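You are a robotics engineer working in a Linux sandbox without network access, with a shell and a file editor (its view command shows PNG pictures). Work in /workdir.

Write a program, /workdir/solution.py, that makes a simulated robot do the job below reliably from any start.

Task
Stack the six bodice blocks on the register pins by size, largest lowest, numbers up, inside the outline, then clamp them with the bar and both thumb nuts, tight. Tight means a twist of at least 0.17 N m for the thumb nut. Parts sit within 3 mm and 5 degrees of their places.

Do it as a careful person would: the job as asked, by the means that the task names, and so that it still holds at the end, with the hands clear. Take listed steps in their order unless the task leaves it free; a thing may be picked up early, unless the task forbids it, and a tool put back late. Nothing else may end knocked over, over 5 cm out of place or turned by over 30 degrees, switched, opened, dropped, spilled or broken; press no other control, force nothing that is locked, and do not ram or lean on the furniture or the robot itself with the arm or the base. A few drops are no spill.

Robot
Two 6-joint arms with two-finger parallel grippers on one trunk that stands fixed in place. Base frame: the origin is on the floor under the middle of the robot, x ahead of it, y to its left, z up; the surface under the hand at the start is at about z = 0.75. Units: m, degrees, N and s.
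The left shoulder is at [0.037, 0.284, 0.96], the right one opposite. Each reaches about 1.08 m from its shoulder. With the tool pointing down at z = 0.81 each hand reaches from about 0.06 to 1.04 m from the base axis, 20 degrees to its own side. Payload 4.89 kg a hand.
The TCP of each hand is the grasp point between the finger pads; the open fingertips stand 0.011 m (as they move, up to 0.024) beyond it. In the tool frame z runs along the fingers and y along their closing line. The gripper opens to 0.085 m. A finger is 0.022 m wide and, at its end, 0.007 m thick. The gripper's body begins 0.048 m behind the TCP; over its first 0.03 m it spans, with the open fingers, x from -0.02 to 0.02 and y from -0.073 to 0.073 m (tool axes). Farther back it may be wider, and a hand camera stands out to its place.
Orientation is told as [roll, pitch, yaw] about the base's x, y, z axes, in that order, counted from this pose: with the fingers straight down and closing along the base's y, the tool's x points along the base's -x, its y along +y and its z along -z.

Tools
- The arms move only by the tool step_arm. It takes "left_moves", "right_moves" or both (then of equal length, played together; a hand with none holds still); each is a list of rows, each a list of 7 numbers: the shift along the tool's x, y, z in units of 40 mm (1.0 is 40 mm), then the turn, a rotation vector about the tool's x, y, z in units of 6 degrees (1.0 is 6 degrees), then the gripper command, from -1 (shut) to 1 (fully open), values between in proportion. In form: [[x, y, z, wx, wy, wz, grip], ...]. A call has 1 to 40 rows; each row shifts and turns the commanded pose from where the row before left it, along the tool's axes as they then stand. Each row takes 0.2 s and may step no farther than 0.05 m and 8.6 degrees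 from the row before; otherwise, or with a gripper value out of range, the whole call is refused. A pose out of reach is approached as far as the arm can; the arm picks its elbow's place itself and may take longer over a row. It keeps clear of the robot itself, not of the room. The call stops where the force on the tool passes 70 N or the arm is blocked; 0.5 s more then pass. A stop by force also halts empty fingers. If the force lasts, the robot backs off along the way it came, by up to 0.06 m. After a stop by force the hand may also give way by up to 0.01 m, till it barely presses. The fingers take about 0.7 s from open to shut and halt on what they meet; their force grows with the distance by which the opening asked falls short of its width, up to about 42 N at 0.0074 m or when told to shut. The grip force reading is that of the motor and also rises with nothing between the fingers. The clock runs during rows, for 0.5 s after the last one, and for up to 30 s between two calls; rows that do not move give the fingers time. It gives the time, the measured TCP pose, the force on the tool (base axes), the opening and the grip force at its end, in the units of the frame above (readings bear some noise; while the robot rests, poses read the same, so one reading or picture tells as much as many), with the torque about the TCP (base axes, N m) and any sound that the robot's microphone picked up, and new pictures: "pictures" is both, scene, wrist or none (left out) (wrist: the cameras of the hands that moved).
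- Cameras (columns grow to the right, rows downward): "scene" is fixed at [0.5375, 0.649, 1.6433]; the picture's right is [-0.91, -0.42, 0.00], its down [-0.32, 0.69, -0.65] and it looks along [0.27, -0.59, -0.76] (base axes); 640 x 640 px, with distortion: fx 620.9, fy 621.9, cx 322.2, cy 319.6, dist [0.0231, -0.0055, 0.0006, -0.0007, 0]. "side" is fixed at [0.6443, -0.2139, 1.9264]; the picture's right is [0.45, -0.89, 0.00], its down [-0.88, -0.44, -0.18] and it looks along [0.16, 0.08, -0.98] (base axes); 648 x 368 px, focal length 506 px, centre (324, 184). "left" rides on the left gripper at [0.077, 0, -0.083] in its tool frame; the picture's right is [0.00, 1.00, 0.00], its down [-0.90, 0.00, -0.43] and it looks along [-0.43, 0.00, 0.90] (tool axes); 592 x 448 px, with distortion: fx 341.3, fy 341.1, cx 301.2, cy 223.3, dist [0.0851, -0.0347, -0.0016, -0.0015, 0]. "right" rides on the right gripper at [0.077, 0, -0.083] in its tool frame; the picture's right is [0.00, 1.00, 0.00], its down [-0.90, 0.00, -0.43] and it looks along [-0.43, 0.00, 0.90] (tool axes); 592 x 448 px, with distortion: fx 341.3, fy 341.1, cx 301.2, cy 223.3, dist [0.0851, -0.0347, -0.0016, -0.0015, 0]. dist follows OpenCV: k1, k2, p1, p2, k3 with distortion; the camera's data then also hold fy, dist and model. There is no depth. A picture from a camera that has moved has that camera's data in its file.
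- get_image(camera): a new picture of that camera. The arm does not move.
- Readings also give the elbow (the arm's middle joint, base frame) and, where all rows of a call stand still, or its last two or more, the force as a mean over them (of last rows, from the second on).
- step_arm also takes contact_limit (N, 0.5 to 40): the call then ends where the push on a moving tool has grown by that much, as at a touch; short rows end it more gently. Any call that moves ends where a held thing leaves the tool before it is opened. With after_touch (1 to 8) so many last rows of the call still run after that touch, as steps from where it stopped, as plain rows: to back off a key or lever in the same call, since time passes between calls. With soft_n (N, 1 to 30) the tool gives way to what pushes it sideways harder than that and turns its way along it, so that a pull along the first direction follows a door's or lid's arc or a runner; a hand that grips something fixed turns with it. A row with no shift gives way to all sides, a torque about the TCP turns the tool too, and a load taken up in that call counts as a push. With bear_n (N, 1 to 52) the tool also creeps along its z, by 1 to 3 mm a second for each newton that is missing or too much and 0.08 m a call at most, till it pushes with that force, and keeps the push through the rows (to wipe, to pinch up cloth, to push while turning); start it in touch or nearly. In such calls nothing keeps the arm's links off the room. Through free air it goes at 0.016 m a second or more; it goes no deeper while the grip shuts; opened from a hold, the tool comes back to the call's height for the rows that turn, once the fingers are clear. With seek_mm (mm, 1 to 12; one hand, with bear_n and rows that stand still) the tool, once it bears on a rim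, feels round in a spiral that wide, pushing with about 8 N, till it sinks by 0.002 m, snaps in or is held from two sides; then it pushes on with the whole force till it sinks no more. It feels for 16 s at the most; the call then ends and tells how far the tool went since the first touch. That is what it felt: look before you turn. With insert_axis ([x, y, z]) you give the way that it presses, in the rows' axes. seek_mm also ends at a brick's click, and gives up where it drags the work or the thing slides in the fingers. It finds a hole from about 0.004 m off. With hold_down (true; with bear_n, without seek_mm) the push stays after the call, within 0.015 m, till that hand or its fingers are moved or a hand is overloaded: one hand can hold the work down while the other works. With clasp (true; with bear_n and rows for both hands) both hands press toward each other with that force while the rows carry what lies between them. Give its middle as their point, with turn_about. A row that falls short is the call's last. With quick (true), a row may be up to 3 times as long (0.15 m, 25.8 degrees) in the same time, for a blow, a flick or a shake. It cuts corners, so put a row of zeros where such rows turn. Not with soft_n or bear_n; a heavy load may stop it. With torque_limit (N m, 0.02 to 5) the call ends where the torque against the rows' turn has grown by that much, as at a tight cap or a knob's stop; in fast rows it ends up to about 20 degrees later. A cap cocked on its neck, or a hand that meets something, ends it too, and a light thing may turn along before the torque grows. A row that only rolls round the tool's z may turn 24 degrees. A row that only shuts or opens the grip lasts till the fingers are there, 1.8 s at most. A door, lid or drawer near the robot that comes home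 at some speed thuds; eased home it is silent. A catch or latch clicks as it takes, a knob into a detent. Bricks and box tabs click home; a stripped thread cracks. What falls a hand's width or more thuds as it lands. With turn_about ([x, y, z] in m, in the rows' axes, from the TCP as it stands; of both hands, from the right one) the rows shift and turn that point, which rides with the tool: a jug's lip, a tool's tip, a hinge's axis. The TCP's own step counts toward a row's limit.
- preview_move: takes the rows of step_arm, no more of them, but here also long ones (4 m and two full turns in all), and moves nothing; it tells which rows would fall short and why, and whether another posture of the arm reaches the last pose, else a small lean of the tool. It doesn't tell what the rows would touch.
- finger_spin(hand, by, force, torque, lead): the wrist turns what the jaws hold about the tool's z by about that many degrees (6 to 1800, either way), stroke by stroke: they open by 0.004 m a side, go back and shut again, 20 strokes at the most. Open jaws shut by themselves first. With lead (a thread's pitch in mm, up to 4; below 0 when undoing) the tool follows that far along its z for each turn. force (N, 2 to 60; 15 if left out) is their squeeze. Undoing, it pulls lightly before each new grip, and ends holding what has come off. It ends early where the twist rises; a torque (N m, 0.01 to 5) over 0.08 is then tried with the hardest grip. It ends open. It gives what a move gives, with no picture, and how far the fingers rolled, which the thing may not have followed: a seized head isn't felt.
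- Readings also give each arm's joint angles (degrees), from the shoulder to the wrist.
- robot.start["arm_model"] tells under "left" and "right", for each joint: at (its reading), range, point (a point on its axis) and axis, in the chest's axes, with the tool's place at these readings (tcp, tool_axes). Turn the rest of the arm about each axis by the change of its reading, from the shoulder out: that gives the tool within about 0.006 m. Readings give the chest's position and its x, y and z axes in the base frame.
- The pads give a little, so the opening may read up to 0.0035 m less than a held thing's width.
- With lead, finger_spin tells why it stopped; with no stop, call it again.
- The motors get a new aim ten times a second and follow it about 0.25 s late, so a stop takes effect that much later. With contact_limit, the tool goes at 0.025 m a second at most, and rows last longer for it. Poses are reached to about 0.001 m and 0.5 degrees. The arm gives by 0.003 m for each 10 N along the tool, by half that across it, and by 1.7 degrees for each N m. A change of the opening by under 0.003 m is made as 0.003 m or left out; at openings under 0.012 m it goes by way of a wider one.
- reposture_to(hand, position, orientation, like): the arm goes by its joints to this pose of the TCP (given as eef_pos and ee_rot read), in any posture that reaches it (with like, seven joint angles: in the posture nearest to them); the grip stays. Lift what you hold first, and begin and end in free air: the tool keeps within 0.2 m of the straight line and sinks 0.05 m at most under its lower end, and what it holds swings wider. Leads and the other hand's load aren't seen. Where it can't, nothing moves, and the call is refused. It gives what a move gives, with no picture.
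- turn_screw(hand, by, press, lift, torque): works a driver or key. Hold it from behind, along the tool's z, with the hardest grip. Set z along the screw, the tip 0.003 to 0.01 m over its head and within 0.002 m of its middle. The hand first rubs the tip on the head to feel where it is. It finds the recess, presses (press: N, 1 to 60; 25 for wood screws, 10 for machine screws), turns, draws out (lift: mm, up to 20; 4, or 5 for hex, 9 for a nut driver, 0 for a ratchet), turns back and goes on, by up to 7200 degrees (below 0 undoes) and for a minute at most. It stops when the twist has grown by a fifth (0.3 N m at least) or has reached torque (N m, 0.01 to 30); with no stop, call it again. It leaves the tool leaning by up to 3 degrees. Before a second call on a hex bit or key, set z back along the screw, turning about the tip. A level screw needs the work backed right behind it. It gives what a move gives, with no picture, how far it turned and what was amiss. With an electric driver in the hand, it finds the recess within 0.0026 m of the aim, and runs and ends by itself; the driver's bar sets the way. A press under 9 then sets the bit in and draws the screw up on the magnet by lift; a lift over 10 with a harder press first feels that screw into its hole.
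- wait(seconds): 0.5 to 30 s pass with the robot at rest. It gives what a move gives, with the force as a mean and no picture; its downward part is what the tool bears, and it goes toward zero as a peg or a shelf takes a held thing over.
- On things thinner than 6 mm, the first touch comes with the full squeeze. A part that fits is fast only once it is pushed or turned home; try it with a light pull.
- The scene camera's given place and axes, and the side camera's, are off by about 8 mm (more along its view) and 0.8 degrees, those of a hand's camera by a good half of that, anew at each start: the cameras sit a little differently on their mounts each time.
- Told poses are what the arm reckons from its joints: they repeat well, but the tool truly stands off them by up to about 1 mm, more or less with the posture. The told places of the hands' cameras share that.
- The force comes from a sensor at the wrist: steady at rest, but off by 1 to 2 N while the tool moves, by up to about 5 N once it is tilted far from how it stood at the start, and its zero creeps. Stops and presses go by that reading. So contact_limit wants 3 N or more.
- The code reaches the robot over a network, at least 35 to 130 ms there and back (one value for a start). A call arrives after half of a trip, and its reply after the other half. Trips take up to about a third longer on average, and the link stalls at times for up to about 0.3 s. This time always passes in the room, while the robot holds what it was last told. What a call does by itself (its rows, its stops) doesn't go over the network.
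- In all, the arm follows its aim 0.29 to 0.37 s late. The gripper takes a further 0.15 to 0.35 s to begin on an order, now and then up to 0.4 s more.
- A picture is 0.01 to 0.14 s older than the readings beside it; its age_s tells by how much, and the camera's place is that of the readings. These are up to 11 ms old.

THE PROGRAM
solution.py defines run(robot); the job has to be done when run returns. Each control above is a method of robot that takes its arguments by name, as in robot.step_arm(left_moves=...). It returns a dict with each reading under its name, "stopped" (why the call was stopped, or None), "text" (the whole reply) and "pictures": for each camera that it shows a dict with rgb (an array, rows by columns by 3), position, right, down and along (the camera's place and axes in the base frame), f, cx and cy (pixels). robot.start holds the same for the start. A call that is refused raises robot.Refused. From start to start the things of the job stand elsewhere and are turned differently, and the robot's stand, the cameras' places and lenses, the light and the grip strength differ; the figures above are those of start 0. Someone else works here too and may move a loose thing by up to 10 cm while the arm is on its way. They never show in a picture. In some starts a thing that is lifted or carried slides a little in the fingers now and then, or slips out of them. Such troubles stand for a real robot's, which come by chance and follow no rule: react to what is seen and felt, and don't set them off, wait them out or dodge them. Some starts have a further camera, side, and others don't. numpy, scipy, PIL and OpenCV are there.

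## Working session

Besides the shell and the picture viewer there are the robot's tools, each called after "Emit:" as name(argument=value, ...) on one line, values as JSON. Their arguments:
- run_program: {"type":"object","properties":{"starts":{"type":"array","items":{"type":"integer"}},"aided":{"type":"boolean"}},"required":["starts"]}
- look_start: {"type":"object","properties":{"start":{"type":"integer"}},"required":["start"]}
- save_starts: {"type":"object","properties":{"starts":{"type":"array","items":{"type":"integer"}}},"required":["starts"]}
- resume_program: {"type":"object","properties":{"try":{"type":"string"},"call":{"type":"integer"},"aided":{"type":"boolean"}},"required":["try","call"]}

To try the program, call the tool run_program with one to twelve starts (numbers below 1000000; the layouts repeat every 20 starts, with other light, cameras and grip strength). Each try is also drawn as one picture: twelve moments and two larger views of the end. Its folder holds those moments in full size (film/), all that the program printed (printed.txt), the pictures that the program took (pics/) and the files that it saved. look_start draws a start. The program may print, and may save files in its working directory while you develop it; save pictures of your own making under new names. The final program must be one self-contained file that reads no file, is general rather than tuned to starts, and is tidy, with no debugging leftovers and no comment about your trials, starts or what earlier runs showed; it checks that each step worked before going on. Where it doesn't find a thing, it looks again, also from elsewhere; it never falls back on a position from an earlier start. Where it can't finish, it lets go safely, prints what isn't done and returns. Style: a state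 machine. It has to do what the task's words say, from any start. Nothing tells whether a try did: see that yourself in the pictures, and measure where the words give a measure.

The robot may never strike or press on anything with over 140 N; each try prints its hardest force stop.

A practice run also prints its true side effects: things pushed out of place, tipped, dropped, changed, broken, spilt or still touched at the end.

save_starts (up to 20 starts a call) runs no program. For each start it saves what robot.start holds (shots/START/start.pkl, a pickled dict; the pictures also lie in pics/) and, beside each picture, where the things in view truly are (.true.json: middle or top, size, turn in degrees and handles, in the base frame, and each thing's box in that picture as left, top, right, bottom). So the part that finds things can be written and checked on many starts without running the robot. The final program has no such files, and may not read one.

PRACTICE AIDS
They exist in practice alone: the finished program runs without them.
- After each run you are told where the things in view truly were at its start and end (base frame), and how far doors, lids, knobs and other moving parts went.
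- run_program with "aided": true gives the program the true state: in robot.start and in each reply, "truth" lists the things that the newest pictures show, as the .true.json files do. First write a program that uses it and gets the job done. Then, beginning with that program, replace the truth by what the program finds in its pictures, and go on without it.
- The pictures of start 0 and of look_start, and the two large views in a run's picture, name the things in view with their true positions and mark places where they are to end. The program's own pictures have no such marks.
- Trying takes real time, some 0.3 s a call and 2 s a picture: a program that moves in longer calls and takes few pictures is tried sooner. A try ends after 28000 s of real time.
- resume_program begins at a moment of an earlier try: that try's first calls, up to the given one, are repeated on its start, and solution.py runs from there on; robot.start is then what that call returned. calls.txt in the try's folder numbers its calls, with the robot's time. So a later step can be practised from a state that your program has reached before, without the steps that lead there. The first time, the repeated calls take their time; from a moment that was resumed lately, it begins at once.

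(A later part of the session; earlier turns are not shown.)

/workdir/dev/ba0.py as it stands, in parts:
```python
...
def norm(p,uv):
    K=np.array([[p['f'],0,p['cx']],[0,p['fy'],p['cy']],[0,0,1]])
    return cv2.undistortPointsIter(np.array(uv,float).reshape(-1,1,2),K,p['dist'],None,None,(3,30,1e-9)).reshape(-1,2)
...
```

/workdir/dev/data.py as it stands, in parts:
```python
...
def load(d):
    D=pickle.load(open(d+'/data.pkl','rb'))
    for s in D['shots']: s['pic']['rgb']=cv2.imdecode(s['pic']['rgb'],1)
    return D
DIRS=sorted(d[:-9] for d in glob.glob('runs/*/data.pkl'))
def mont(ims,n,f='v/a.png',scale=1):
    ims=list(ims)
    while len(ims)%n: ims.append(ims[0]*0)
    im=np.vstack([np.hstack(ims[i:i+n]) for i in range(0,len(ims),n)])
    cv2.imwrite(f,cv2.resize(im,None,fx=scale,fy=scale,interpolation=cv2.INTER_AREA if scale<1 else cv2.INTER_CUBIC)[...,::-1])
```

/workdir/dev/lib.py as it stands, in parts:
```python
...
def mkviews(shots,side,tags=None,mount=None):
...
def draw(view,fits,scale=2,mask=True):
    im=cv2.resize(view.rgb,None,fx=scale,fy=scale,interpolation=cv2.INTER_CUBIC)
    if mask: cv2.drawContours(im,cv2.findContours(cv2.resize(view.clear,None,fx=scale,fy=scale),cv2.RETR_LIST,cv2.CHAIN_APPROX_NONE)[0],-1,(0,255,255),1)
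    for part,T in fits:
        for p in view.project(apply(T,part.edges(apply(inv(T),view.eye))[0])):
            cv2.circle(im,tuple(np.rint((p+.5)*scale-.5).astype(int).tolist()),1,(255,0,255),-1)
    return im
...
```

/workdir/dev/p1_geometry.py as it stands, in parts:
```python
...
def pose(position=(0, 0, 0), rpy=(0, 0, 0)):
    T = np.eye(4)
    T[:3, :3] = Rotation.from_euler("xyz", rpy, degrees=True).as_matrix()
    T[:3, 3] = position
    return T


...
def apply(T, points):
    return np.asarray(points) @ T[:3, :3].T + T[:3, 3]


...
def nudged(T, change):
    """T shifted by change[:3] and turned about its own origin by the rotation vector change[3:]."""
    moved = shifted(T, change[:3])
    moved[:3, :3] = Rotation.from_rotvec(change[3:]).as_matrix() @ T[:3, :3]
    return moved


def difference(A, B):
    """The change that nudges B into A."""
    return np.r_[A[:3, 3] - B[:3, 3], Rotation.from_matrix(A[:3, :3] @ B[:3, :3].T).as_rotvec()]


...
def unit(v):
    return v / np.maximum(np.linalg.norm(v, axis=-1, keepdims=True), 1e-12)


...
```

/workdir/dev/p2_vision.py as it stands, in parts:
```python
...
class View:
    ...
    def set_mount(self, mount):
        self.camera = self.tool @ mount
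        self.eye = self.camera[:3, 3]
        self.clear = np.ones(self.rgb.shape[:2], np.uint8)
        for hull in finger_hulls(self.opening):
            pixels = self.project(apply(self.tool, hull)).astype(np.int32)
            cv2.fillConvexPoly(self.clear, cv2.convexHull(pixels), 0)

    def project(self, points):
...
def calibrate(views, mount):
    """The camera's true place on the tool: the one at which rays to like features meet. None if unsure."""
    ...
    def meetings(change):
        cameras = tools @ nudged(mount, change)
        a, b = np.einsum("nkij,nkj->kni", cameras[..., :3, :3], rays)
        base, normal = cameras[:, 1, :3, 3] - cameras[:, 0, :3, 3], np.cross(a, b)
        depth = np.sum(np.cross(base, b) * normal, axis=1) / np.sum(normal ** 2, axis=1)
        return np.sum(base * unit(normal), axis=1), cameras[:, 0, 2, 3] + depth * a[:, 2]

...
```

```bash
cd /workdir; cat dev/p2_vision.py; echo ------; cat dev/lib.py; echo ------; cat dev/t1.py; echo -----; cat dev/data.py
```

```text
# ---------------------------------------------------------------------------------------------
# Seeing
# ---------------------------------------------------------------------------------------------

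class View:
    """One picture of a hand camera, with the pose of the tool when it was taken."""

    def __init__(self, picture, tool, opening, mount):
        self.rgb = np.ascontiguousarray(picture["rgb"])
        self.lab = cv2.GaussianBlur(cv2.cvtColor(self.rgb.astype(np.float32) / 255, cv2.COLOR_RGB2Lab), (0, 0), 0.7)
        self.focal = np.array([picture["f"], picture.get("fy", picture["f"])])
        self.centre = np.array([picture["cx"], picture["cy"]])
        self.dist = np.array(picture.get("dist", np.zeros(5)), float)
        self.tool, self.opening = tool, opening
        self.set_mount(mount)

    def set_mount(self, mount):
        self.camera = self.tool @ mount
        self.eye = self.camera[:3, 3]
        self.clear = np.ones(self.rgb.shape[:2], np.uint8)
        for hull in finger_hulls(self.opening):
            pixels = self.project(apply(self.tool, hull)).astype(np.int32)
            cv2.fillConvexPoly(self.clear, cv2.convexHull(pixels), 0)

    def project(self, points):
        local = (points - self.eye) @ self.camera[:3, :3]
        depth = np.maximum(local[..., 2], 1e-3)
        x, y = local[..., 0] / depth, local[..., 1] / depth
        k1, k2, p1, p2, k3 = self.dist
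        r2 = np.minimum(x * x + y * y, 1.6)
        gain = 1 + r2 * (k1 + r2 * (k2 + r2 * k3))
        x, y = np.clip(x, -9, 9), np.clip(y, -9, 9)
        return np.stack([x * gain + 2 * p1 * x * y + p2 * (r2 + 2 * x * x),
                         y * gain + 2 * p2 * x * y + p1 * (r2 + 2 * y * y)], axis=-1) * self.focal + self.centre

    def rays(self, pixels):
        """Directions of pixels in the camera's own frame."""
        flat = (np.asarray(pixels, float).reshape(-1, 1, 2) - self.centre) / self.focal
        flat = cv2.undistortPoints(flat, np.eye(3), self.dist).reshape(-1, 2)
        return np.c_[flat, np.ones(len(flat))]

    def on_plane(self, pixels, z):
        rays = self.rays(pixels) @ self.camera[:3, :3].T
        return self.eye + rays * ((z - self.eye[2]) / np.minimum(rays[:, 2], -0.05))[:, None]

    def sample(self, image, pixels, mode=cv2.INTER_LINEAR):
        """The image's values at a two-dimensional array of pixels; 0 outside it."""
        return cv2.remap(image, pixels.astype(np.float32), None, mode)

    def uncovered(self, things=(), margin=5):
        """The mask of pixels hidden neither by the fingers nor by these (part, pose) pairs."""
        mask = self.clear.copy()
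        for part, T in things:
            top, bottom = (np.rint(self.project(ring)).astype(np.int32) for ring in corners(part, T))
            walls = np.stack([top, np.roll(top, 1, axis=0), np.roll(bottom, 1, axis=0), bottom], axis=1)
            for polygon in [top, *walls]:
                cv2.fillPoly(mask, [polygon], 0)
        return cv2.erode(mask, np.ones((margin, margin)), borderValue=0)

    def shows(self, points, things=()):
        return self.sample(self.uncovered(things), self.project(points)[None], cv2.INTER_NEAREST)[0] > 0


def told_mount(picture, tool):
    camera = np.eye(4)
    axes = np.array([picture["right"], picture["down"], picture["along"]], float).T
    camera[:3, :3] = Rotation.from_matrix(axes).as_matrix()
    camera[:3, 3] = picture["position"]
    return inv(tool) @ camera


def calibrate(views, mount):
    """The camera's true place on the tool: the one at which rays to like features meet. None if unsure."""
    sift = cv2.SIFT_create(nfeatures=900, contrastThreshold=0.015)
    features = []
    for view in views:
        keys, codes = sift.detectAndCompute(cv2.cvtColor(view.rgb, cv2.COLOR_RGB2GRAY), view.uncovered(margin=41))
        if len(keys) > 1:
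            # SIFT counts its pixels a quarter off.
            features.append((view, view.rays(np.array([k.pt for k in keys]) - 0.25), codes))
    tools, rays = [], []
    for (view_a, rays_a, codes_a), (view_b, rays_b, codes_b) in itertools.combinations(features, 2):
        if np.linalg.norm(view_a.eye - view_b.eye) > 0.04:
            matches = [m for m, rival in cv2.BFMatcher().knnMatch(codes_a, codes_b, k=2)
                       if m.distance < 0.7 * rival.distance]
            for m in sorted(matches, key=lambda m: m.distance)[:120]:
                tools.append([view_a.tool, view_b.tool])
                rays.append([rays_a[m.queryIdx], rays_b[m.trainIdx]])
    if len(rays) < 150:
        return None
    tools, rays = np.array(tools), np.array(rays)

    def meetings(change):
        cameras = tools @ nudged(mount, change)
        a, b = np.einsum("nkij,nkj->kni", cameras[..., :3, :3], rays)
        base, normal = cameras[:, 1, :3, 3] - cameras[:, 0, :3, 3], np.cross(a, b)
        depth = np.sum(np.cross(base, b) * normal, axis=1) / np.sum(normal ** 2, axis=1)
        return np.sum(base * unit(normal), axis=1), cameras[:, 0, 2, 3] + depth * a[:, 2]

    change = np.zeros(6)
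    miss, height = meetings(change)
    good = (abs(miss) < 0.03) & (abs(height - TABLE_Z - 0.02) < 0.07)
    for scale in (3 * MM, 1 * MM, 0.3 * MM):
        change = least_squares(lambda c: meetings(c)[0][good], change, loss="cauchy", f_scale=scale, x_scale=MM).x
    if np.sum(good & (abs(meetings(change)[0]) < 0.5 * MM)) < max(120, 0.4 * good.sum()):
        return None
    return nudged(mount, change)


def find_edges(view, mask, part, T, reach):
    """Looks across each of the part's visible edges, up to reach pixels, for an edge in the picture.

    Gives the model points, the edges' normals in the picture, the pixels found, their contrast, the
    kinds of the edges, and the share of the part that is in sight."""
    local, tangents, kinds = part.edges(apply(inv(T), view.eye))
    pixels = view.project(apply(T, local))
    along = unit(view.project(apply(T, local + 0.2 * MM * tangents)) - pixels)
    seen = view.sample(mask, pixels[None], cv2.INTER_NEAREST)[0] > 0
    if not seen.any():
        return None
    local, pixels, along, kinds = local[seen], pixels[seen], along[seen], kinds[seen]
    normals = along[:, ::-1] * [1, -1]
    offsets = np.arange(-reach - 2.5, reach + 2.6, 0.5)
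    line = pixels[:, None] + offsets[:, None] * normals[:, None]
    profile = sum(view.sample(view.lab, line + side * along[:, None]) for side in (-1, 0, 1)) / 3
    step = np.linalg.norm(profile[:, 6:-2] - profile[:, 2:-6], axis=2)
    ridge = profile[:, 4:-4, 0] - (profile[:, 8:, 0] + profile[:, :-8, 0]) / 2
    response = np.where((kinds == LINE)[:, None], ridge, step)
    before, here, after = response[:, :-2], response[:, 1:-1], response[:, 2:]
    offsets = offsets[5:-5]
    peaks = np.where((here >= before) & (here > after), np.maximum(here, 0), 0)
    best = np.argmax(np.sqrt(peaks) * np.exp(-0.5 * (offsets / reach) ** 2), axis=1)
    rows = np.arange(len(best))
    a, b, c = before[rows, best], here[rows, best], after[rows, best]
    offset = offsets[best] + 0.25 * np.clip((c - a) / np.maximum(2 * b - a - c, 1e-6), -1, 1)
    return local, normals, pixels + offset[:, None] * normals, peaks[rows, best], kinds, seen.mean()


class Fit:
    """A part's pose, with the share of its edges (support) and of its holes that the pictures bear out."""

    def __init__(self, part, T, support=0.0, holes=0.0, in_sight=0.0):
        self.part, self.pose = part, T
        self.support, self.holes, self.in_sight = support, holes, in_sight
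        self.score = 0.7 * support + 0.3 * holes


def fit(part, T, views, slack=(5, 5, 3), reach=8, hidden=(), polish=True):
    """Fits the part's pose to the edges in the views, starting from T.

    slack tells how uncertain T is: (sideways in mm, in height in mm, in tilt in degrees)."""
    start = T
    sigma = np.r_[np.array([slack[0], slack[0], slack[1]]) * MM, np.radians([slack[2], slack[2], 10])]
    masks = [view.uncovered(hidden) for view in views]

    def measure(reach):
        found = [(view, find_edges(view, mask, part, T, reach)) for view, mask in zip(views, masks)]
        return [(view, edges) for view, edges in found if edges]

    def misses(T):
        return np.concatenate([np.sum((view.project(apply(T, e[0])) - e[2]) * e[1], axis=1) for view, e in found])

    for reach in [r for r in (16, 12, 8, 5, 3) if r <= reach] + [2, 2] * polish:
        found = measure(reach)
        if not found:
            return Fit(part, start)
        trust = np.clip(np.concatenate([e[3] for _, e in found]) / 8, 0, 1)
        slope = np.array([misses(nudged(T, 1e-5 * axis)) - misses(T) for axis in np.eye(6)]).T / 1e-5
        for width in (0.6 * reach, 0.35 * reach, 0.2 * reach):
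            miss = misses(T)
            weight = trust / (1 + (miss / width) ** 2) ** 2 / max(1.0, width) ** 2
            normal = slope.T @ (slope * weight[:, None]) + np.diag(sigma ** -2)
            T = nudged(T, -np.linalg.solve(normal, slope.T @ (weight * miss) + difference(T, start) / sigma ** 2))
    found = measure(2)
    if not found:
        return Fit(part, start)
    contrast, kinds = (np.concatenate([e[i] for _, e in found]) for i in (3, 4))
    borne = np.clip(contrast / 2 - 1, 0, 1) * np.exp(-0.5 * (misses(T) / 0.8) ** 2)
    holes = borne[kinds == HOLE].sum() / max(8, np.sum(kinds == HOLE))
    return Fit(part, T, borne.mean(), holes, max(e[5] for _, e in found))


class Map:
    """A square grid on a level plane, onto which pictures are laid."""

    def __init__(self, low, high, z, cell):
        self.low, self.z, self.cell = np.array(low), z, cell
        x, y = (np.arange(a, b, cell) for a, b in zip(low, high))
        self.points = np.stack([*np.meshgrid(x, y), np.full((len(y), len(x)), z)], axis=-1)

    def lay(self, view, image, mask):
        pixels = view.project(self.points)
        return view.sample(image, pixels), view.sample(mask, pixels, cv2.INTER_NEAREST)


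def guesses(part, view, z, count, hidden=(), near=None):
    """Level poses at height z at which the part's outline best matches the picture's edge directions."""
    height, width = view.clear.shape
    ground = view.on_plane([(0, 0), (width, 0), (0, height), (width, height)], z)[:, :2]
    middle, half = (view.eye[:2], 0.36) if near is None else (near[:2], 0.2)
    low, high = np.maximum(ground.min(0), middle - half), np.minimum(ground.max(0), middle + half)
    if np.any(high - low < 0.05):
        return []
    grid = Map(low, high, z - 2 * MM, 1 * MM)
    lab, clear = grid.lay(view, view.lab, view.uncovered(hidden, 9))
    tensor = np.sum((cv2.Sobel(lab, -1, 1, 0) + 1j * cv2.Sobel(lab, -1, 0, 1)) ** 2, axis=2) / 64
    tensor *= cv2.erode(clear, np.ones((3, 3))) / (abs(tensor) + 12)
    bins, pad = 12, 56
    field = [cv2.GaussianBlur(np.real(tensor * np.exp(-2j * np.pi * k / bins)).astype(np.float32), (0, 0), 1.6)
             for k in range(bins)]
    field = [np.pad(f[::2, ::2], pad) for f in field]
    rows, columns = clear[::2, ::2].shape
    points, tangents, _ = part.pattern()
    best, best_yaw = np.zeros((2, rows, columns), np.float32)
    for yaw in range(0, 180 if part is BAR else 360, 5):
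        cells = np.rint(apply(pose(rpy=(0, 0, yaw)), points)[:, :2] / (2 * MM)).astype(int) + pad
        normal = np.degrees(np.arctan2(tangents[:, 1], tangents[:, 0])) + yaw + 90
        score = np.zeros_like(best)
        for (x, y), k in zip(cells, np.rint(normal / 180 * bins).astype(int) % bins):
            score += field[k][y:y + rows, x:x + columns]
        best_yaw[score > best] = yaw
        np.maximum(best, score, out=best)
    found = []
    for _ in range(count):
        y, x = np.unravel_index(np.argmax(best), best.shape)
        if best[y, x] < 0.12 * len(points):
            break
        found.append(pose([*grid.points[2 * y, 2 * x, :2], z], (0, 0, best_yaw[y, x])))
        cv2.circle(best, (int(x), int(y)), 6, 0, -1)
    return found

------
import glob,time
for f in sorted(glob.glob('dev/p[0-9]_*.py')): exec(open(f).read())
exec(open('dev/data.py').read())
def mkviews(shots,side,tags=None,mount=None):
    S=[s for s in shots if s['side']==side]
    if mount is None:
        ms=[told_mount(s['pic'],tool_pose(s['pos'],s['rot'])) for s in S]; mount=nudged(ms[0],np.mean([difference(m,ms[0]) for m in ms],0))
    V=[]
    for s in S:
        if tags and s['tag'] not in tags: continue
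        v=View(s['pic'],tool_pose(s['pos'],s['rot']),s['w'],mount); v.s=s; V.append(v)
    return V,mount
def draw(view,fits,scale=2,mask=True):
    im=cv2.resize(view.rgb,None,fx=scale,fy=scale,interpolation=cv2.INTER_CUBIC)
    if mask: cv2.drawContours(im,cv2.findContours(cv2.resize(view.clear,None,fx=scale,fy=scale),cv2.RETR_LIST,cv2.CHAIN_APPROX_NONE)[0],-1,(0,255,255),1)
    for part,T in fits:
        for p in view.project(apply(T,part.edges(apply(inv(T),view.eye))[0])):
            cv2.circle(im,tuple(np.rint((p+.5)*scale-.5).astype(int).tolist()),1,(255,0,255),-1)
    return im
def ps(T): return f"{(T[:3,3]*1000).round(1)} yaw {yaw_of(T):.1f} tilt {tilt_of(T):.1f}"
------
exec(open('dev/lib.py').read())
M={}
for d in DIRS:
    D=load(d)
    for side in('left','right'):
        V,m=mkviews(D['shots'],side,['cal']); t=time.time(); m2=calibrate(V,m); c=difference(m2,m); M[d,side]=m2
        print(d,side,(c[:3]*1000).round(2),np.degrees(c[3:]).round(2),round(time.time()-t,1),'s', (m[:3,3]*1000).round(2))
        for v in V: v.set_mount(m2)
        for t in D['truth']:
            if t['name']!='bodice block': continue
            b=BLOCKS[round((0.118-t['size'][1])/0.004)]
            T=pose(t['centre'],(0,0,t['yaw']))@pose(-b.middle)
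            F=[fit(b,T,[v]) for v in V]; F=[f for f in F if f.in_sight>0.95]
            if len(F)<4: continue
            e=np.array([difference(f.pose,T) for f in F])*np.r_[[1000]*3,[57.3]*3]
            print('   ',b.name,len(F),'mean',e.mean(0).round(2),'sd',e.std(0).round(2),'sup',round(min(f.support for f in F),2),round(min(f.holes for f in F),2))
pickle.dump(M,open('dev/mounts.pkl','wb'))
-----
import pickle,cv2,glob,numpy as np
np.set_printoptions(suppress=True,linewidth=160)
def load(d):
    D=pickle.load(open(d+'/data.pkl','rb'))
    for s in D['shots']: s['pic']['rgb']=cv2.imdecode(s['pic']['rgb'],1)
    return D
DIRS=sorted(d[:-9] for d in glob.glob('runs/*/data.pkl'))
def mont(ims,n,f='v/a.png',scale=1):
    ims=list(ims)
    while len(ims)%n: ims.append(ims[0]*0)
    im=np.vstack([np.hstack(ims[i:i+n]) for i in range(0,len(ims),n)])
    cv2.imwrite(f,cv2.resize(im,None,fx=scale,fy=scale,interpolation=cv2.INTER_AREA if scale<1 else cv2.INTER_CUBIC)[...,::-1])
```

```bash
cd /workdir; cat solution.py; echo ------; cat dev/ik0.py; echo -----; cat summ.py
```

```text
import numpy as np, cv2, pickle
from scipy.spatial.transform import Rotation as Rot
R0=np.diag([-1.,1,-1])
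def rot(rpy): return Rot.from_euler('xyz',rpy,degrees=True).as_matrix()@R0
class Arm:
    def __init__(s,robot,side,quiet=False):
        s.r=robot; s.side=side; s.grip=1.0; s.last=robot.start; s.quiet=quiet
    @property
    def p(s): return np.array(s.last[s.side+'_eef_pos'],float)
    @property
    def rpy(s): return np.array(s.last[s.side+'_ee_rot'],float)
    def rows(s,p,rpy,step=0.04,turn=7.5,n=1):
        p=np.array(p,float); rpy=np.array(rpy,float)
        n=int(max(n,np.ceil(np.linalg.norm(p-s.p)/step),np.ceil(np.linalg.norm(rpy-s.rpy)/turn)))
        out=[];Rc=rot(s.rpy)
        for i in range(n):
            Rn=rot(s.rpy+(rpy-s.rpy)*(i+1)/n)
            out.append([*(Rc.T@(p-s.p)/n/0.04),*(Rot.from_matrix(Rc.T@Rn).as_rotvec(degrees=True)/6),s.grip])
            Rc=Rn
        return [[float(x) for x in r] for r in out]
    def raw(s,rows,tag='',**kw):
        s.last=s.r.step_arm(**{s.side+'_moves':rows},**kw)
        s.show(tag); return s.last
    def go(s,p,rpy=None,grip=None,step=0.04,turn=7.5,n=1,hold=0,tag='',**kw):
        if grip is not None: s.grip=grip
        rows=s.rows(p,s.rpy if rpy is None else rpy,step,turn,n)+[[0,0,0,0,0,0,s.grip]]*hold
        return s.raw(rows,tag+' '+str(np.round(p,4)),**kw)
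    def rel(s,d,grip=None,step=0.04,hold=0,tag='',**kw):
        return s.go(s.p+d,None,grip,step,hold=hold,tag=tag,**kw)
    def jaw(s,w,hold=1,**kw):
        s.grip=float(np.clip(w/0.085*2-1,-1,1))
        return s.raw([[0,0,0,0,0,0,s.grip]]*hold,'jaw %.4f'%w,**kw)
    def show(s,tag=''):
        if s.quiet: return
        l=s.last;k=s.side
        print(tag,k[0],'t',l['clock'],l[k+'_eef_pos'],l[k+'_ee_rot'],'F',l[k+'_contact_force'],'T',l[k+'_torque'],'w',l[k+'_width'],l[k+'_grip_force'],l['stopped'])
shots=[]
def snap(A,tag):
    r=A.raw([[0,0,0,0,0,0,A.grip]]*2,tag,pictures='wrist')
    shots.append(dict(tag=tag,side=A.side,pic=r['pictures'][A.side],pos=r[A.side+'_eef_pos'],rot=r[A.side+'_ee_rot'],q=r[A.side+'_joint angles'],w=r[A.side+'_width']))
def view(A,target,dist,rpy,tag):
    R=rot(rpy)
    p=np.array(target)-R@np.array([-0.43,0,0.903])*dist-R@np.array([0.077,0,-0.083])
    if A.p[2]<0.865: A.go([A.p[0],A.p[1],0.87])
    A.go([p[0],p[1],max(p[2],0.87)],rpy)
    A.go(p,rpy); snap(A,tag)
def things(r,name): return [t for t in r['truth'] if t['name']==name]
def camview(A,cam,rpy,tag):
    p=np.array(cam)-rot(rpy)@np.array([0.077,0,-0.083])
    A.go(p,rpy); snap(A,tag)
def run(robot):
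    L=Arm(robot,'left',True); R=Arm(robot,'right',True)
    truth=list(robot.start['truth'])
    R.go([0.5,-0.5,1.05],[0,0,0])
    CAL=([0,0,0],[0,22,60],[0,0,120],[0,-15,60],[20,0,0],[0,22,-60],[0,0,-120],[0,-15,-50],[-20,0,0])
    for rpy in CAL:
        R_=rot(rpy); p=np.array([0.76,0.27,0.76])-R_@np.array([-0.43,0,0.903])*0.23-R_@np.array([0.077,0,-0.083])
        L.go(p,rpy); snap(L,'cal')
    for x,y in ((0.76,0.48),(0.6,0.48),(0.6,0.25),(0.76,0.25),(0.76,0.04),(0.6,0.04),(0.6,-0.14),(0.68,-0.12)):
        camview(L,[x,y,1.06],[0,15 if x!=0.68 else 5,0],'survey')
    nuts=things(robot.start,'thumb nut')
    for n in nuts:
        for rpy in ([0,5,0],[0,0,100],[0,0,-100]):
            view(L,n['centre'],0.175,rpy,'nut'); shots[-1]['nut']=n
    L.go([*L.p[:2],0.95]);L.go([0.5,0.5,1.05],[0,0,0])
    for rpy in CAL:
        R_=rot(rpy); p=np.array([0.76,-0.1,0.76])-R_@np.array([-0.43,0,0.903])*0.23-R_@np.array([0.077,0,-0.083])
        R.go(p,rpy); snap(R,'cal')
    for s in shots: s['pic']['rgb']=cv2.imencode('.png',s['pic']['rgb'])[1]
    pickle.dump(dict(shots=shots,truth=truth,model=robot.start['arm_model']),open('data.pkl','wb'))
------
import json,glob,pickle,numpy as np
exec(open('dev/base0.py').read())
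def ik(side,p,R):
    # UR-like closed form: returns pan, elbow, wrist2, roll
    sg=1 if side=='left' else -1
    base=np.array([0.06,0.42*sg,0.96]); w=p-R[:,2]*0.2421-base
    r=np.hypot(*w[:2]); th=np.arctan2(w[1],w[0])+sg*np.arcsin(0.1337/r)
    e=np.array([np.cos(th),np.sin(th),0]); n=np.array([-e[1],e[0],0])
    a5=np.cross(R[:,2],n); a5/=np.linalg.norm(a5)   # wrist2 axis
    v=w-0.0997*a5; d=np.hypot(v@e,v[2]); c=(d*d-0.425**2-0.3922**2)/(2*0.425*0.3922)
    el=np.degrees(np.arccos(np.clip(c,-1,1)))
    q6=sg*np.degrees(np.arctan2(R[:,1]@-a5,-R[:,0]@a5))
    return -sg*np.degrees(th),el,q6
s=pickle.load(open('shots/0/start.pkl','rb'))
for k in('left','right'): print(ik(k,np.array(s[k+'_eef_pos']),rot([0,0,0])),s[k+'_joint angles'])
for i in range(20):
    th={}
    for f in glob.glob(f'shots/{i}/pics/*.true.json'):
        for t in json.load(open(f))['things']: th[(t['name'],tuple(t['centre']))]=t
    P=[t for t in th.values() if t['name']=='register plate'][0]
    B=sorted([t for t in th.values() if t['name']=='bodice block'],key=lambda t:-t['size'][1])
    def ok(side,c,yaw,pitch,off,zs):
        a=np.radians(yaw[0]); R=rot([0,pitch,yaw[0]+90+yaw[1]])
        for z in zs:
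            p=np.array([c[0]-np.sin(a)*off,c[1]+np.cos(a)*off,z])-R[:,2]*0.017
            q=ik(side,p,R)
            if q[1]<14 or abs(q[2])>170: return False
        return True
    out=[]
    for b in B:
        o=[]
        for side in('left','right'):
            for fl in (0,180):
                for pt in sorted(range(-45,46,3),key=abs):
                    if ok(side,b['centre'],(b['yaw'],fl),pt,0.007,(0.77,0.835)) and ok(side,P['centre'],(P['yaw'],fl),pt,0.014,(0.77,0.835)): o.append((abs(pt),f"{side[0]}{'R' if fl else ''}{pt}"));break
        out.append('/'.join(x[1] for x in sorted(o)[:2]) or '--')
    print(i,' '.join('%-12s'%x for x in out))
-----
import json,glob,pickle,os
for i in range(20):
    th={}
    for f in glob.glob(f'shots/{i}/pics/*.true.json'):
        for t in json.load(open(f))['things']:
            th[(t['name'],tuple(t['centre']))]=t
    s=pickle.load(open(f'shots/{i}/start.pkl','rb'))
    print('==',i,list(s['pictures']),s['left_eef_pos'],s['right_eef_pos'],s['pictures']['scene']['position'], s['chest position'], s['left_ee_rot'])
    for k,t in sorted(th.items(),key=lambda x:(x[0][0],-x[1]['size'][1])):
        if 'reel' in k[0] and 'board' not in k[0]: continue
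        print('   ',t['name'],t['centre'],t['size'],t['yaw'],t['tilt'],t['foot_top_z'],{a:b for a,b in t.items() if a not in('name','centre','size','yaw','tilt','foot_top_z','box')})
```

View /workdir/start0/pics/000_scene.png

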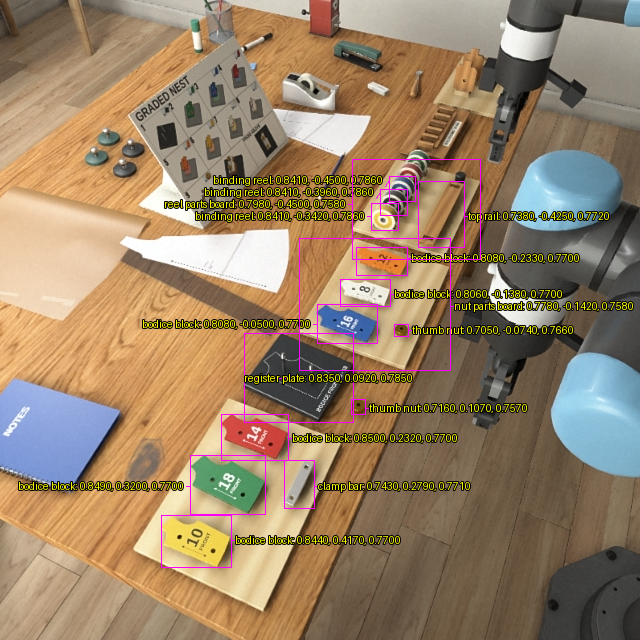

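```bash
cd /workdir; python3 - <<'E'
import re
s=open('dev/p2_vision.py').read()
old=s[s.index("    def meetings(change):"):s.index("def find_edges")]
new='''    def meetings(change):
        """By what angle each pair of rays misses, and how high it meets."""
        cameras = tools @ nudged(mount, change)
        a, b = np.einsum("nkij,nkj->kni", cameras[..., :3, :3], rays)
        base, normal = cameras[:, 1, :3, 3] - cameras[:, 0, :3, 3], np.cross(a, b)
        depths = [np.sum(np.cross(base, ray) * normal, axis=1) / np.sum(normal ** 2, axis=1) for ray in (b, a)]
        return np.sum(base * unit(normal), axis=1) / np.hypot(*depths), cameras[:, 0, 2, 3] + depths[0] * a[:, 2]

    change = np.zeros(6)
    miss, height = meetings(change)
    good = (abs(miss) < 0.1) & (abs(height - TABLE_Z - 0.02) < 0.07)
    for scale in (0.01, 0.003, 0.001):
        change = least_squares(lambda c: meetings(c)[0][good], change, loss="cauchy", f_scale=scale, x_scale=MM).x
    agreed = np.sum(good & (abs(meetings(change)[0]) < 0.002))
    if agreed < max(120, 0.4 * good.sum()) or np.linalg.norm(change[:3]) > 0.03:
        return None
    return nudged(mount, change)


'''
s=s.replace(old,new)
open('dev/p2_vision.py','w').write(s)
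E
time python3 dev/t1.py
```

```text
Traceback (most recent call last):
  File "/workdir/dev/t1.py", line 6, in <module>
    V,m=mkviews(D['shots'],side,['cal']); t=time.time(); m2=calibrate(V,m); c=difference(m2,m); M[d,side]=m2
                                                                              ~~~~~~~~~~^^^^^^
  File "<string>", line 65, in difference
TypeError: 'NoneType' object is not subscriptable

real	0m1.596s
user	0m1.778s
sys	0m0.281s
```

```bash
cd /workdir; cat > dev/t1.py <<'E'
exec(open('dev/lib.py').read())
M={}
for d in DIRS:
    D=load(d)
    for side in('left',):
        V,m=mkviews(D['shots'],side,['cal','survey']); t=time.time(); m2=calibrate(V,m); c=difference(m2,m); M[d,side]=m2
        print(d,side,(c[:3]*1000).round(2),np.degrees(c[3:]).round(2),round(time.time()-t,1),'s', (m[:3,3]*1000).round(2))
        m3=calibrate(V[0:9:2]+V[9::2],m); c=difference(m3,m2); print('   half',(c[:3]*1000).round(2),np.degrees(c[3:]).round(2))
        for v in V: v.set_mount(m2)
        for t in D['truth']:
            if t['name']!='bodice block': continue
            b=BLOCKS[round((0.118-t['size'][1])/0.004)]
            T=pose(t['centre'],(0,0,t['yaw']))@pose(-b.middle)
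            F=[fit(b,T,[v]) for v in V]; F=[f for f in F if f.in_sight>0.95]
            if len(F)<3: continue
            e=np.array([difference(f.pose,T) for f in F])*np.r_[[1000]*3,[57.3]*3]
            print('   ',b.name,len(F),'mean',e.mean(0).round(2),'sd',e.std(0).round(2),'sup',round(min(f.support for f in F),2),round(min(f.holes for f in F),2))
pickle.dump(M,open('dev/mounts.pkl','wb'))
E
time python3 dev/t1.py
```

```text
runs/007_start21 left [-0.72  2.55  4.55] [ 0.07 -0.36 -0.18] 1.3 s [ 77.1   -0.24 -84.03]
   half [-0.19 -0.18 -0.31] [-0.05  0.04  0.02]
    block 16 3 mean [ 0.83  0.83  0.17  0.26  0.29 -0.03] sd [0.24 0.17 0.47 0.34 0.33 0.05] sup 0.78 0.78
    block 14 3 mean [ 1.25  2.09 -1.11 -0.12 -0.29  0.41] sd [0.18 0.91 0.53 0.21 0.07 0.1 ] sup 0.91 0.77
    block 10 3 mean [ 0.5   1.73  0.19 -0.07  0.11  0.79] sd [0.42 0.34 0.96 0.14 0.22 0.22] sup 0.91 0.78
runs/007_start23 left [-3.64  4.24 -1.89] [0.17 0.05 0.45] 1.3 s [ 77.3   -0.12 -83.97]
   half [ 0.26 -0.03  0.44] [-0.01 -0.06  0.01]
    block 18 6 mean [-0.52  0.77 -0.99 -1.65  0.57  0.28] sd [0.2  0.84 0.72 2.49 0.77 0.35] sup 0.6 0.25
    block 16 3 mean [ 0.29  0.06  0.3  -1.87  0.16 -0.26] sd [0.06 0.4  0.63 1.81 1.15 0.26] sup 0.83 0.4
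    block 14 11 mean [-0.54 -0.2  -0.6   0.01 -0.23 -0.01] sd [0.22 0.55 0.7  0.92 0.83 0.49] sup 0.75 0.56
    block 10 3 mean [ 0.68  0.55 -0.18  0.23  0.57  0.15] sd [0.19 1.4  1.38 0.28 0.94 0.29] sup 0.87 0.57
    block 8 3 mean [0.49 0.37 0.91 0.47 0.65 0.07] sd [0.49 0.2  1.38 0.39 0.53 0.06] sup 0.86 0.56
runs/007_start26 left [-0.19  2.76 -4.98] [ 0.33 -0.38  0.08] 1.2 s [ 76.87   0.31 -84.05]
   half [-0.13  0.18 -0.34] [0.02 0.05 0.01]
    block 14 4 mean [ 1.17  0.   -0.6  -0.21  0.29 -0.08] sd [1.16 0.16 0.95 0.24 0.86 0.12] sup 0.9 0.68
    block 8 3 mean [ 0.5  -0.05  0.52 -0.11  0.81  0.01] sd [0.51 0.08 0.33 0.85 1.19 0.07] sup 0.87 0.61
runs/007_start34 left [ 1.56 -4.23 -3.61] [-0.22  0.27  0.4 ] 1.3 s [ 76.95   0.35 -84.13]
   half [-0.02 -0.14  0.16] [-0.03  0.01  0.03]
    block 18 4 mean [ 1.49  0.38 -0.15 -1.74  0.91 -0.37] sd [0.91 1.65 1.36 2.79 1.   0.21] sup 0.78 0.37
    block 16 4 mean [ 0.23 -1.61 -0.33  0.16  0.27 -0.16] sd [0.89 1.31 0.89 0.29 0.14 0.13] sup 0.78 0.78
    block 14 6 mean [ 0.78  0.38 -0.59 -0.81  0.07 -0.19] sd [1.07 1.02 0.76 1.41 0.58 0.61] sup 0.86 0.58
    block 12 3 mean [ 0.59  0.09 -0.54  0.07  1.24 -0.01] sd [0.93 0.21 0.25 0.46 0.97 0.06] sup 0.84 0.48
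runs/007_start35 left [-6.85  1.71  2.04] [ 0.14  0.16 -0.07] 1.2 s [ 77.3   -0.04 -84.01]
   half [-0.    0.07  0.51] [ 0.02 -0.01  0.02]
runs/007_start36 left [ 0.04 -0.33 -0.12] [-0.11 -0.59 -0.11] 1.1 s [ 76.68   0.24 -84.22]
   half [-0.25  0.06 -0.73] [-0.    0.06 -0.  ]
    block 18 4 mean [ 2.05  2.   -1.1   0.3   0.56  0.44] sd [1.24 2.57 1.37 0.34 1.06 0.36] sup 0.83 0.39
    block 14 4 mean [ 0.79  1.17 -0.51 -0.16 -0.03  0.65] sd [1.56 1.83 1.16 1.89 0.6  0.74] sup 0.87 0.62
    block 8 3 mean [-0.24 -0.46  0.69  0.2  -0.03 -0.13] sd [1.08 0.89 1.42 0.47 0.58 0.23] sup 0.86 0.79
real	0m15.008s
user	0m21.486s
sys	0m0.676s
```

```bash
cd /workdir; cat > dev/t2.py <<'E'
exec(open('dev/lib.py').read())
M=pickle.load(open('dev/mounts.pkl','rb'))
ims=[]
for d in [DIRS[1],DIRS[5]]:
    D=load(d)
    V,m=mkviews(D['shots'],'left',['cal','survey'],M[d,'left'])
    for t in D['truth']:
        if t['name']!='bodice block': continue
        b=BLOCKS[round((0.118-t['size'][1])/0.004)]
        if b is not BLOCKS[0]: continue
        T=pose(t['centre'],(0,0,t['yaw']))@pose(-b.middle)
        for v in V:
            f=fit(b,T,[v])
            if f.in_sight<0.95: continue
            print((difference(f.pose,T)*np.r_[[1000]*3,[57.3]*3]).round(2),round(f.support,2),round(f.holes,2),v.s['rot'])
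            im=draw(v,[(b,f.pose)],2); c=(v.project(apply(T,b.middle))*2).astype(int)
            ims.append(cv2.getRectSubPix(im,(400,400),(int(c[0]),int(c[1]))))
mont(ims[:12],4)
E
time python3 dev/t2.py
```

```text
[-0.47  1.51 -0.34 -6.05  0.14  0.03] 0.6 0.25 [0.0, 0.0, 0.0]
[-0.63  1.21 -1.45 -0.45  0.38  0.27] 0.81 0.61 [-0.2, -0.2, 119.7]
[-0.36  0.08 -0.01  0.01  0.54  0.32] 0.86 0.59 [19.9, 0.3, -0.1]
[-0.89  0.32 -1.1   0.01 -0.17  0.04] 0.91 0.81 [0.3, 0.3, -120.1]
[-0.27 -0.46 -0.83  0.61  0.31  0.  ] 0.93 0.78 [-0.1, 15.0, 0.1]
[-0.48  1.93 -2.2  -4.04  2.23  1.01] 0.84 0.58 [0.0, 14.8, -0.3]
[ 2.76  4.47 -2.08  0.51 -0.16 -0.08] 0.87 0.84 [0.0, -15.4, 60.0]
[ 3.49  4.67 -2.74  0.68  0.23  0.92] 0.84 0.62 [19.8, -0.2, 0.3]
[ 0.17 -0.6  -0.21  0.22 -0.2   0.33] 0.96 0.86 [0.0, 14.9, -0.1]
[ 1.76 -0.55  0.65 -0.2   2.37  0.57] 0.83 0.39 [0.1, 15.2, 0.0]
real	0m1.274s
user	0m1.306s
sys	0m0.191s
```

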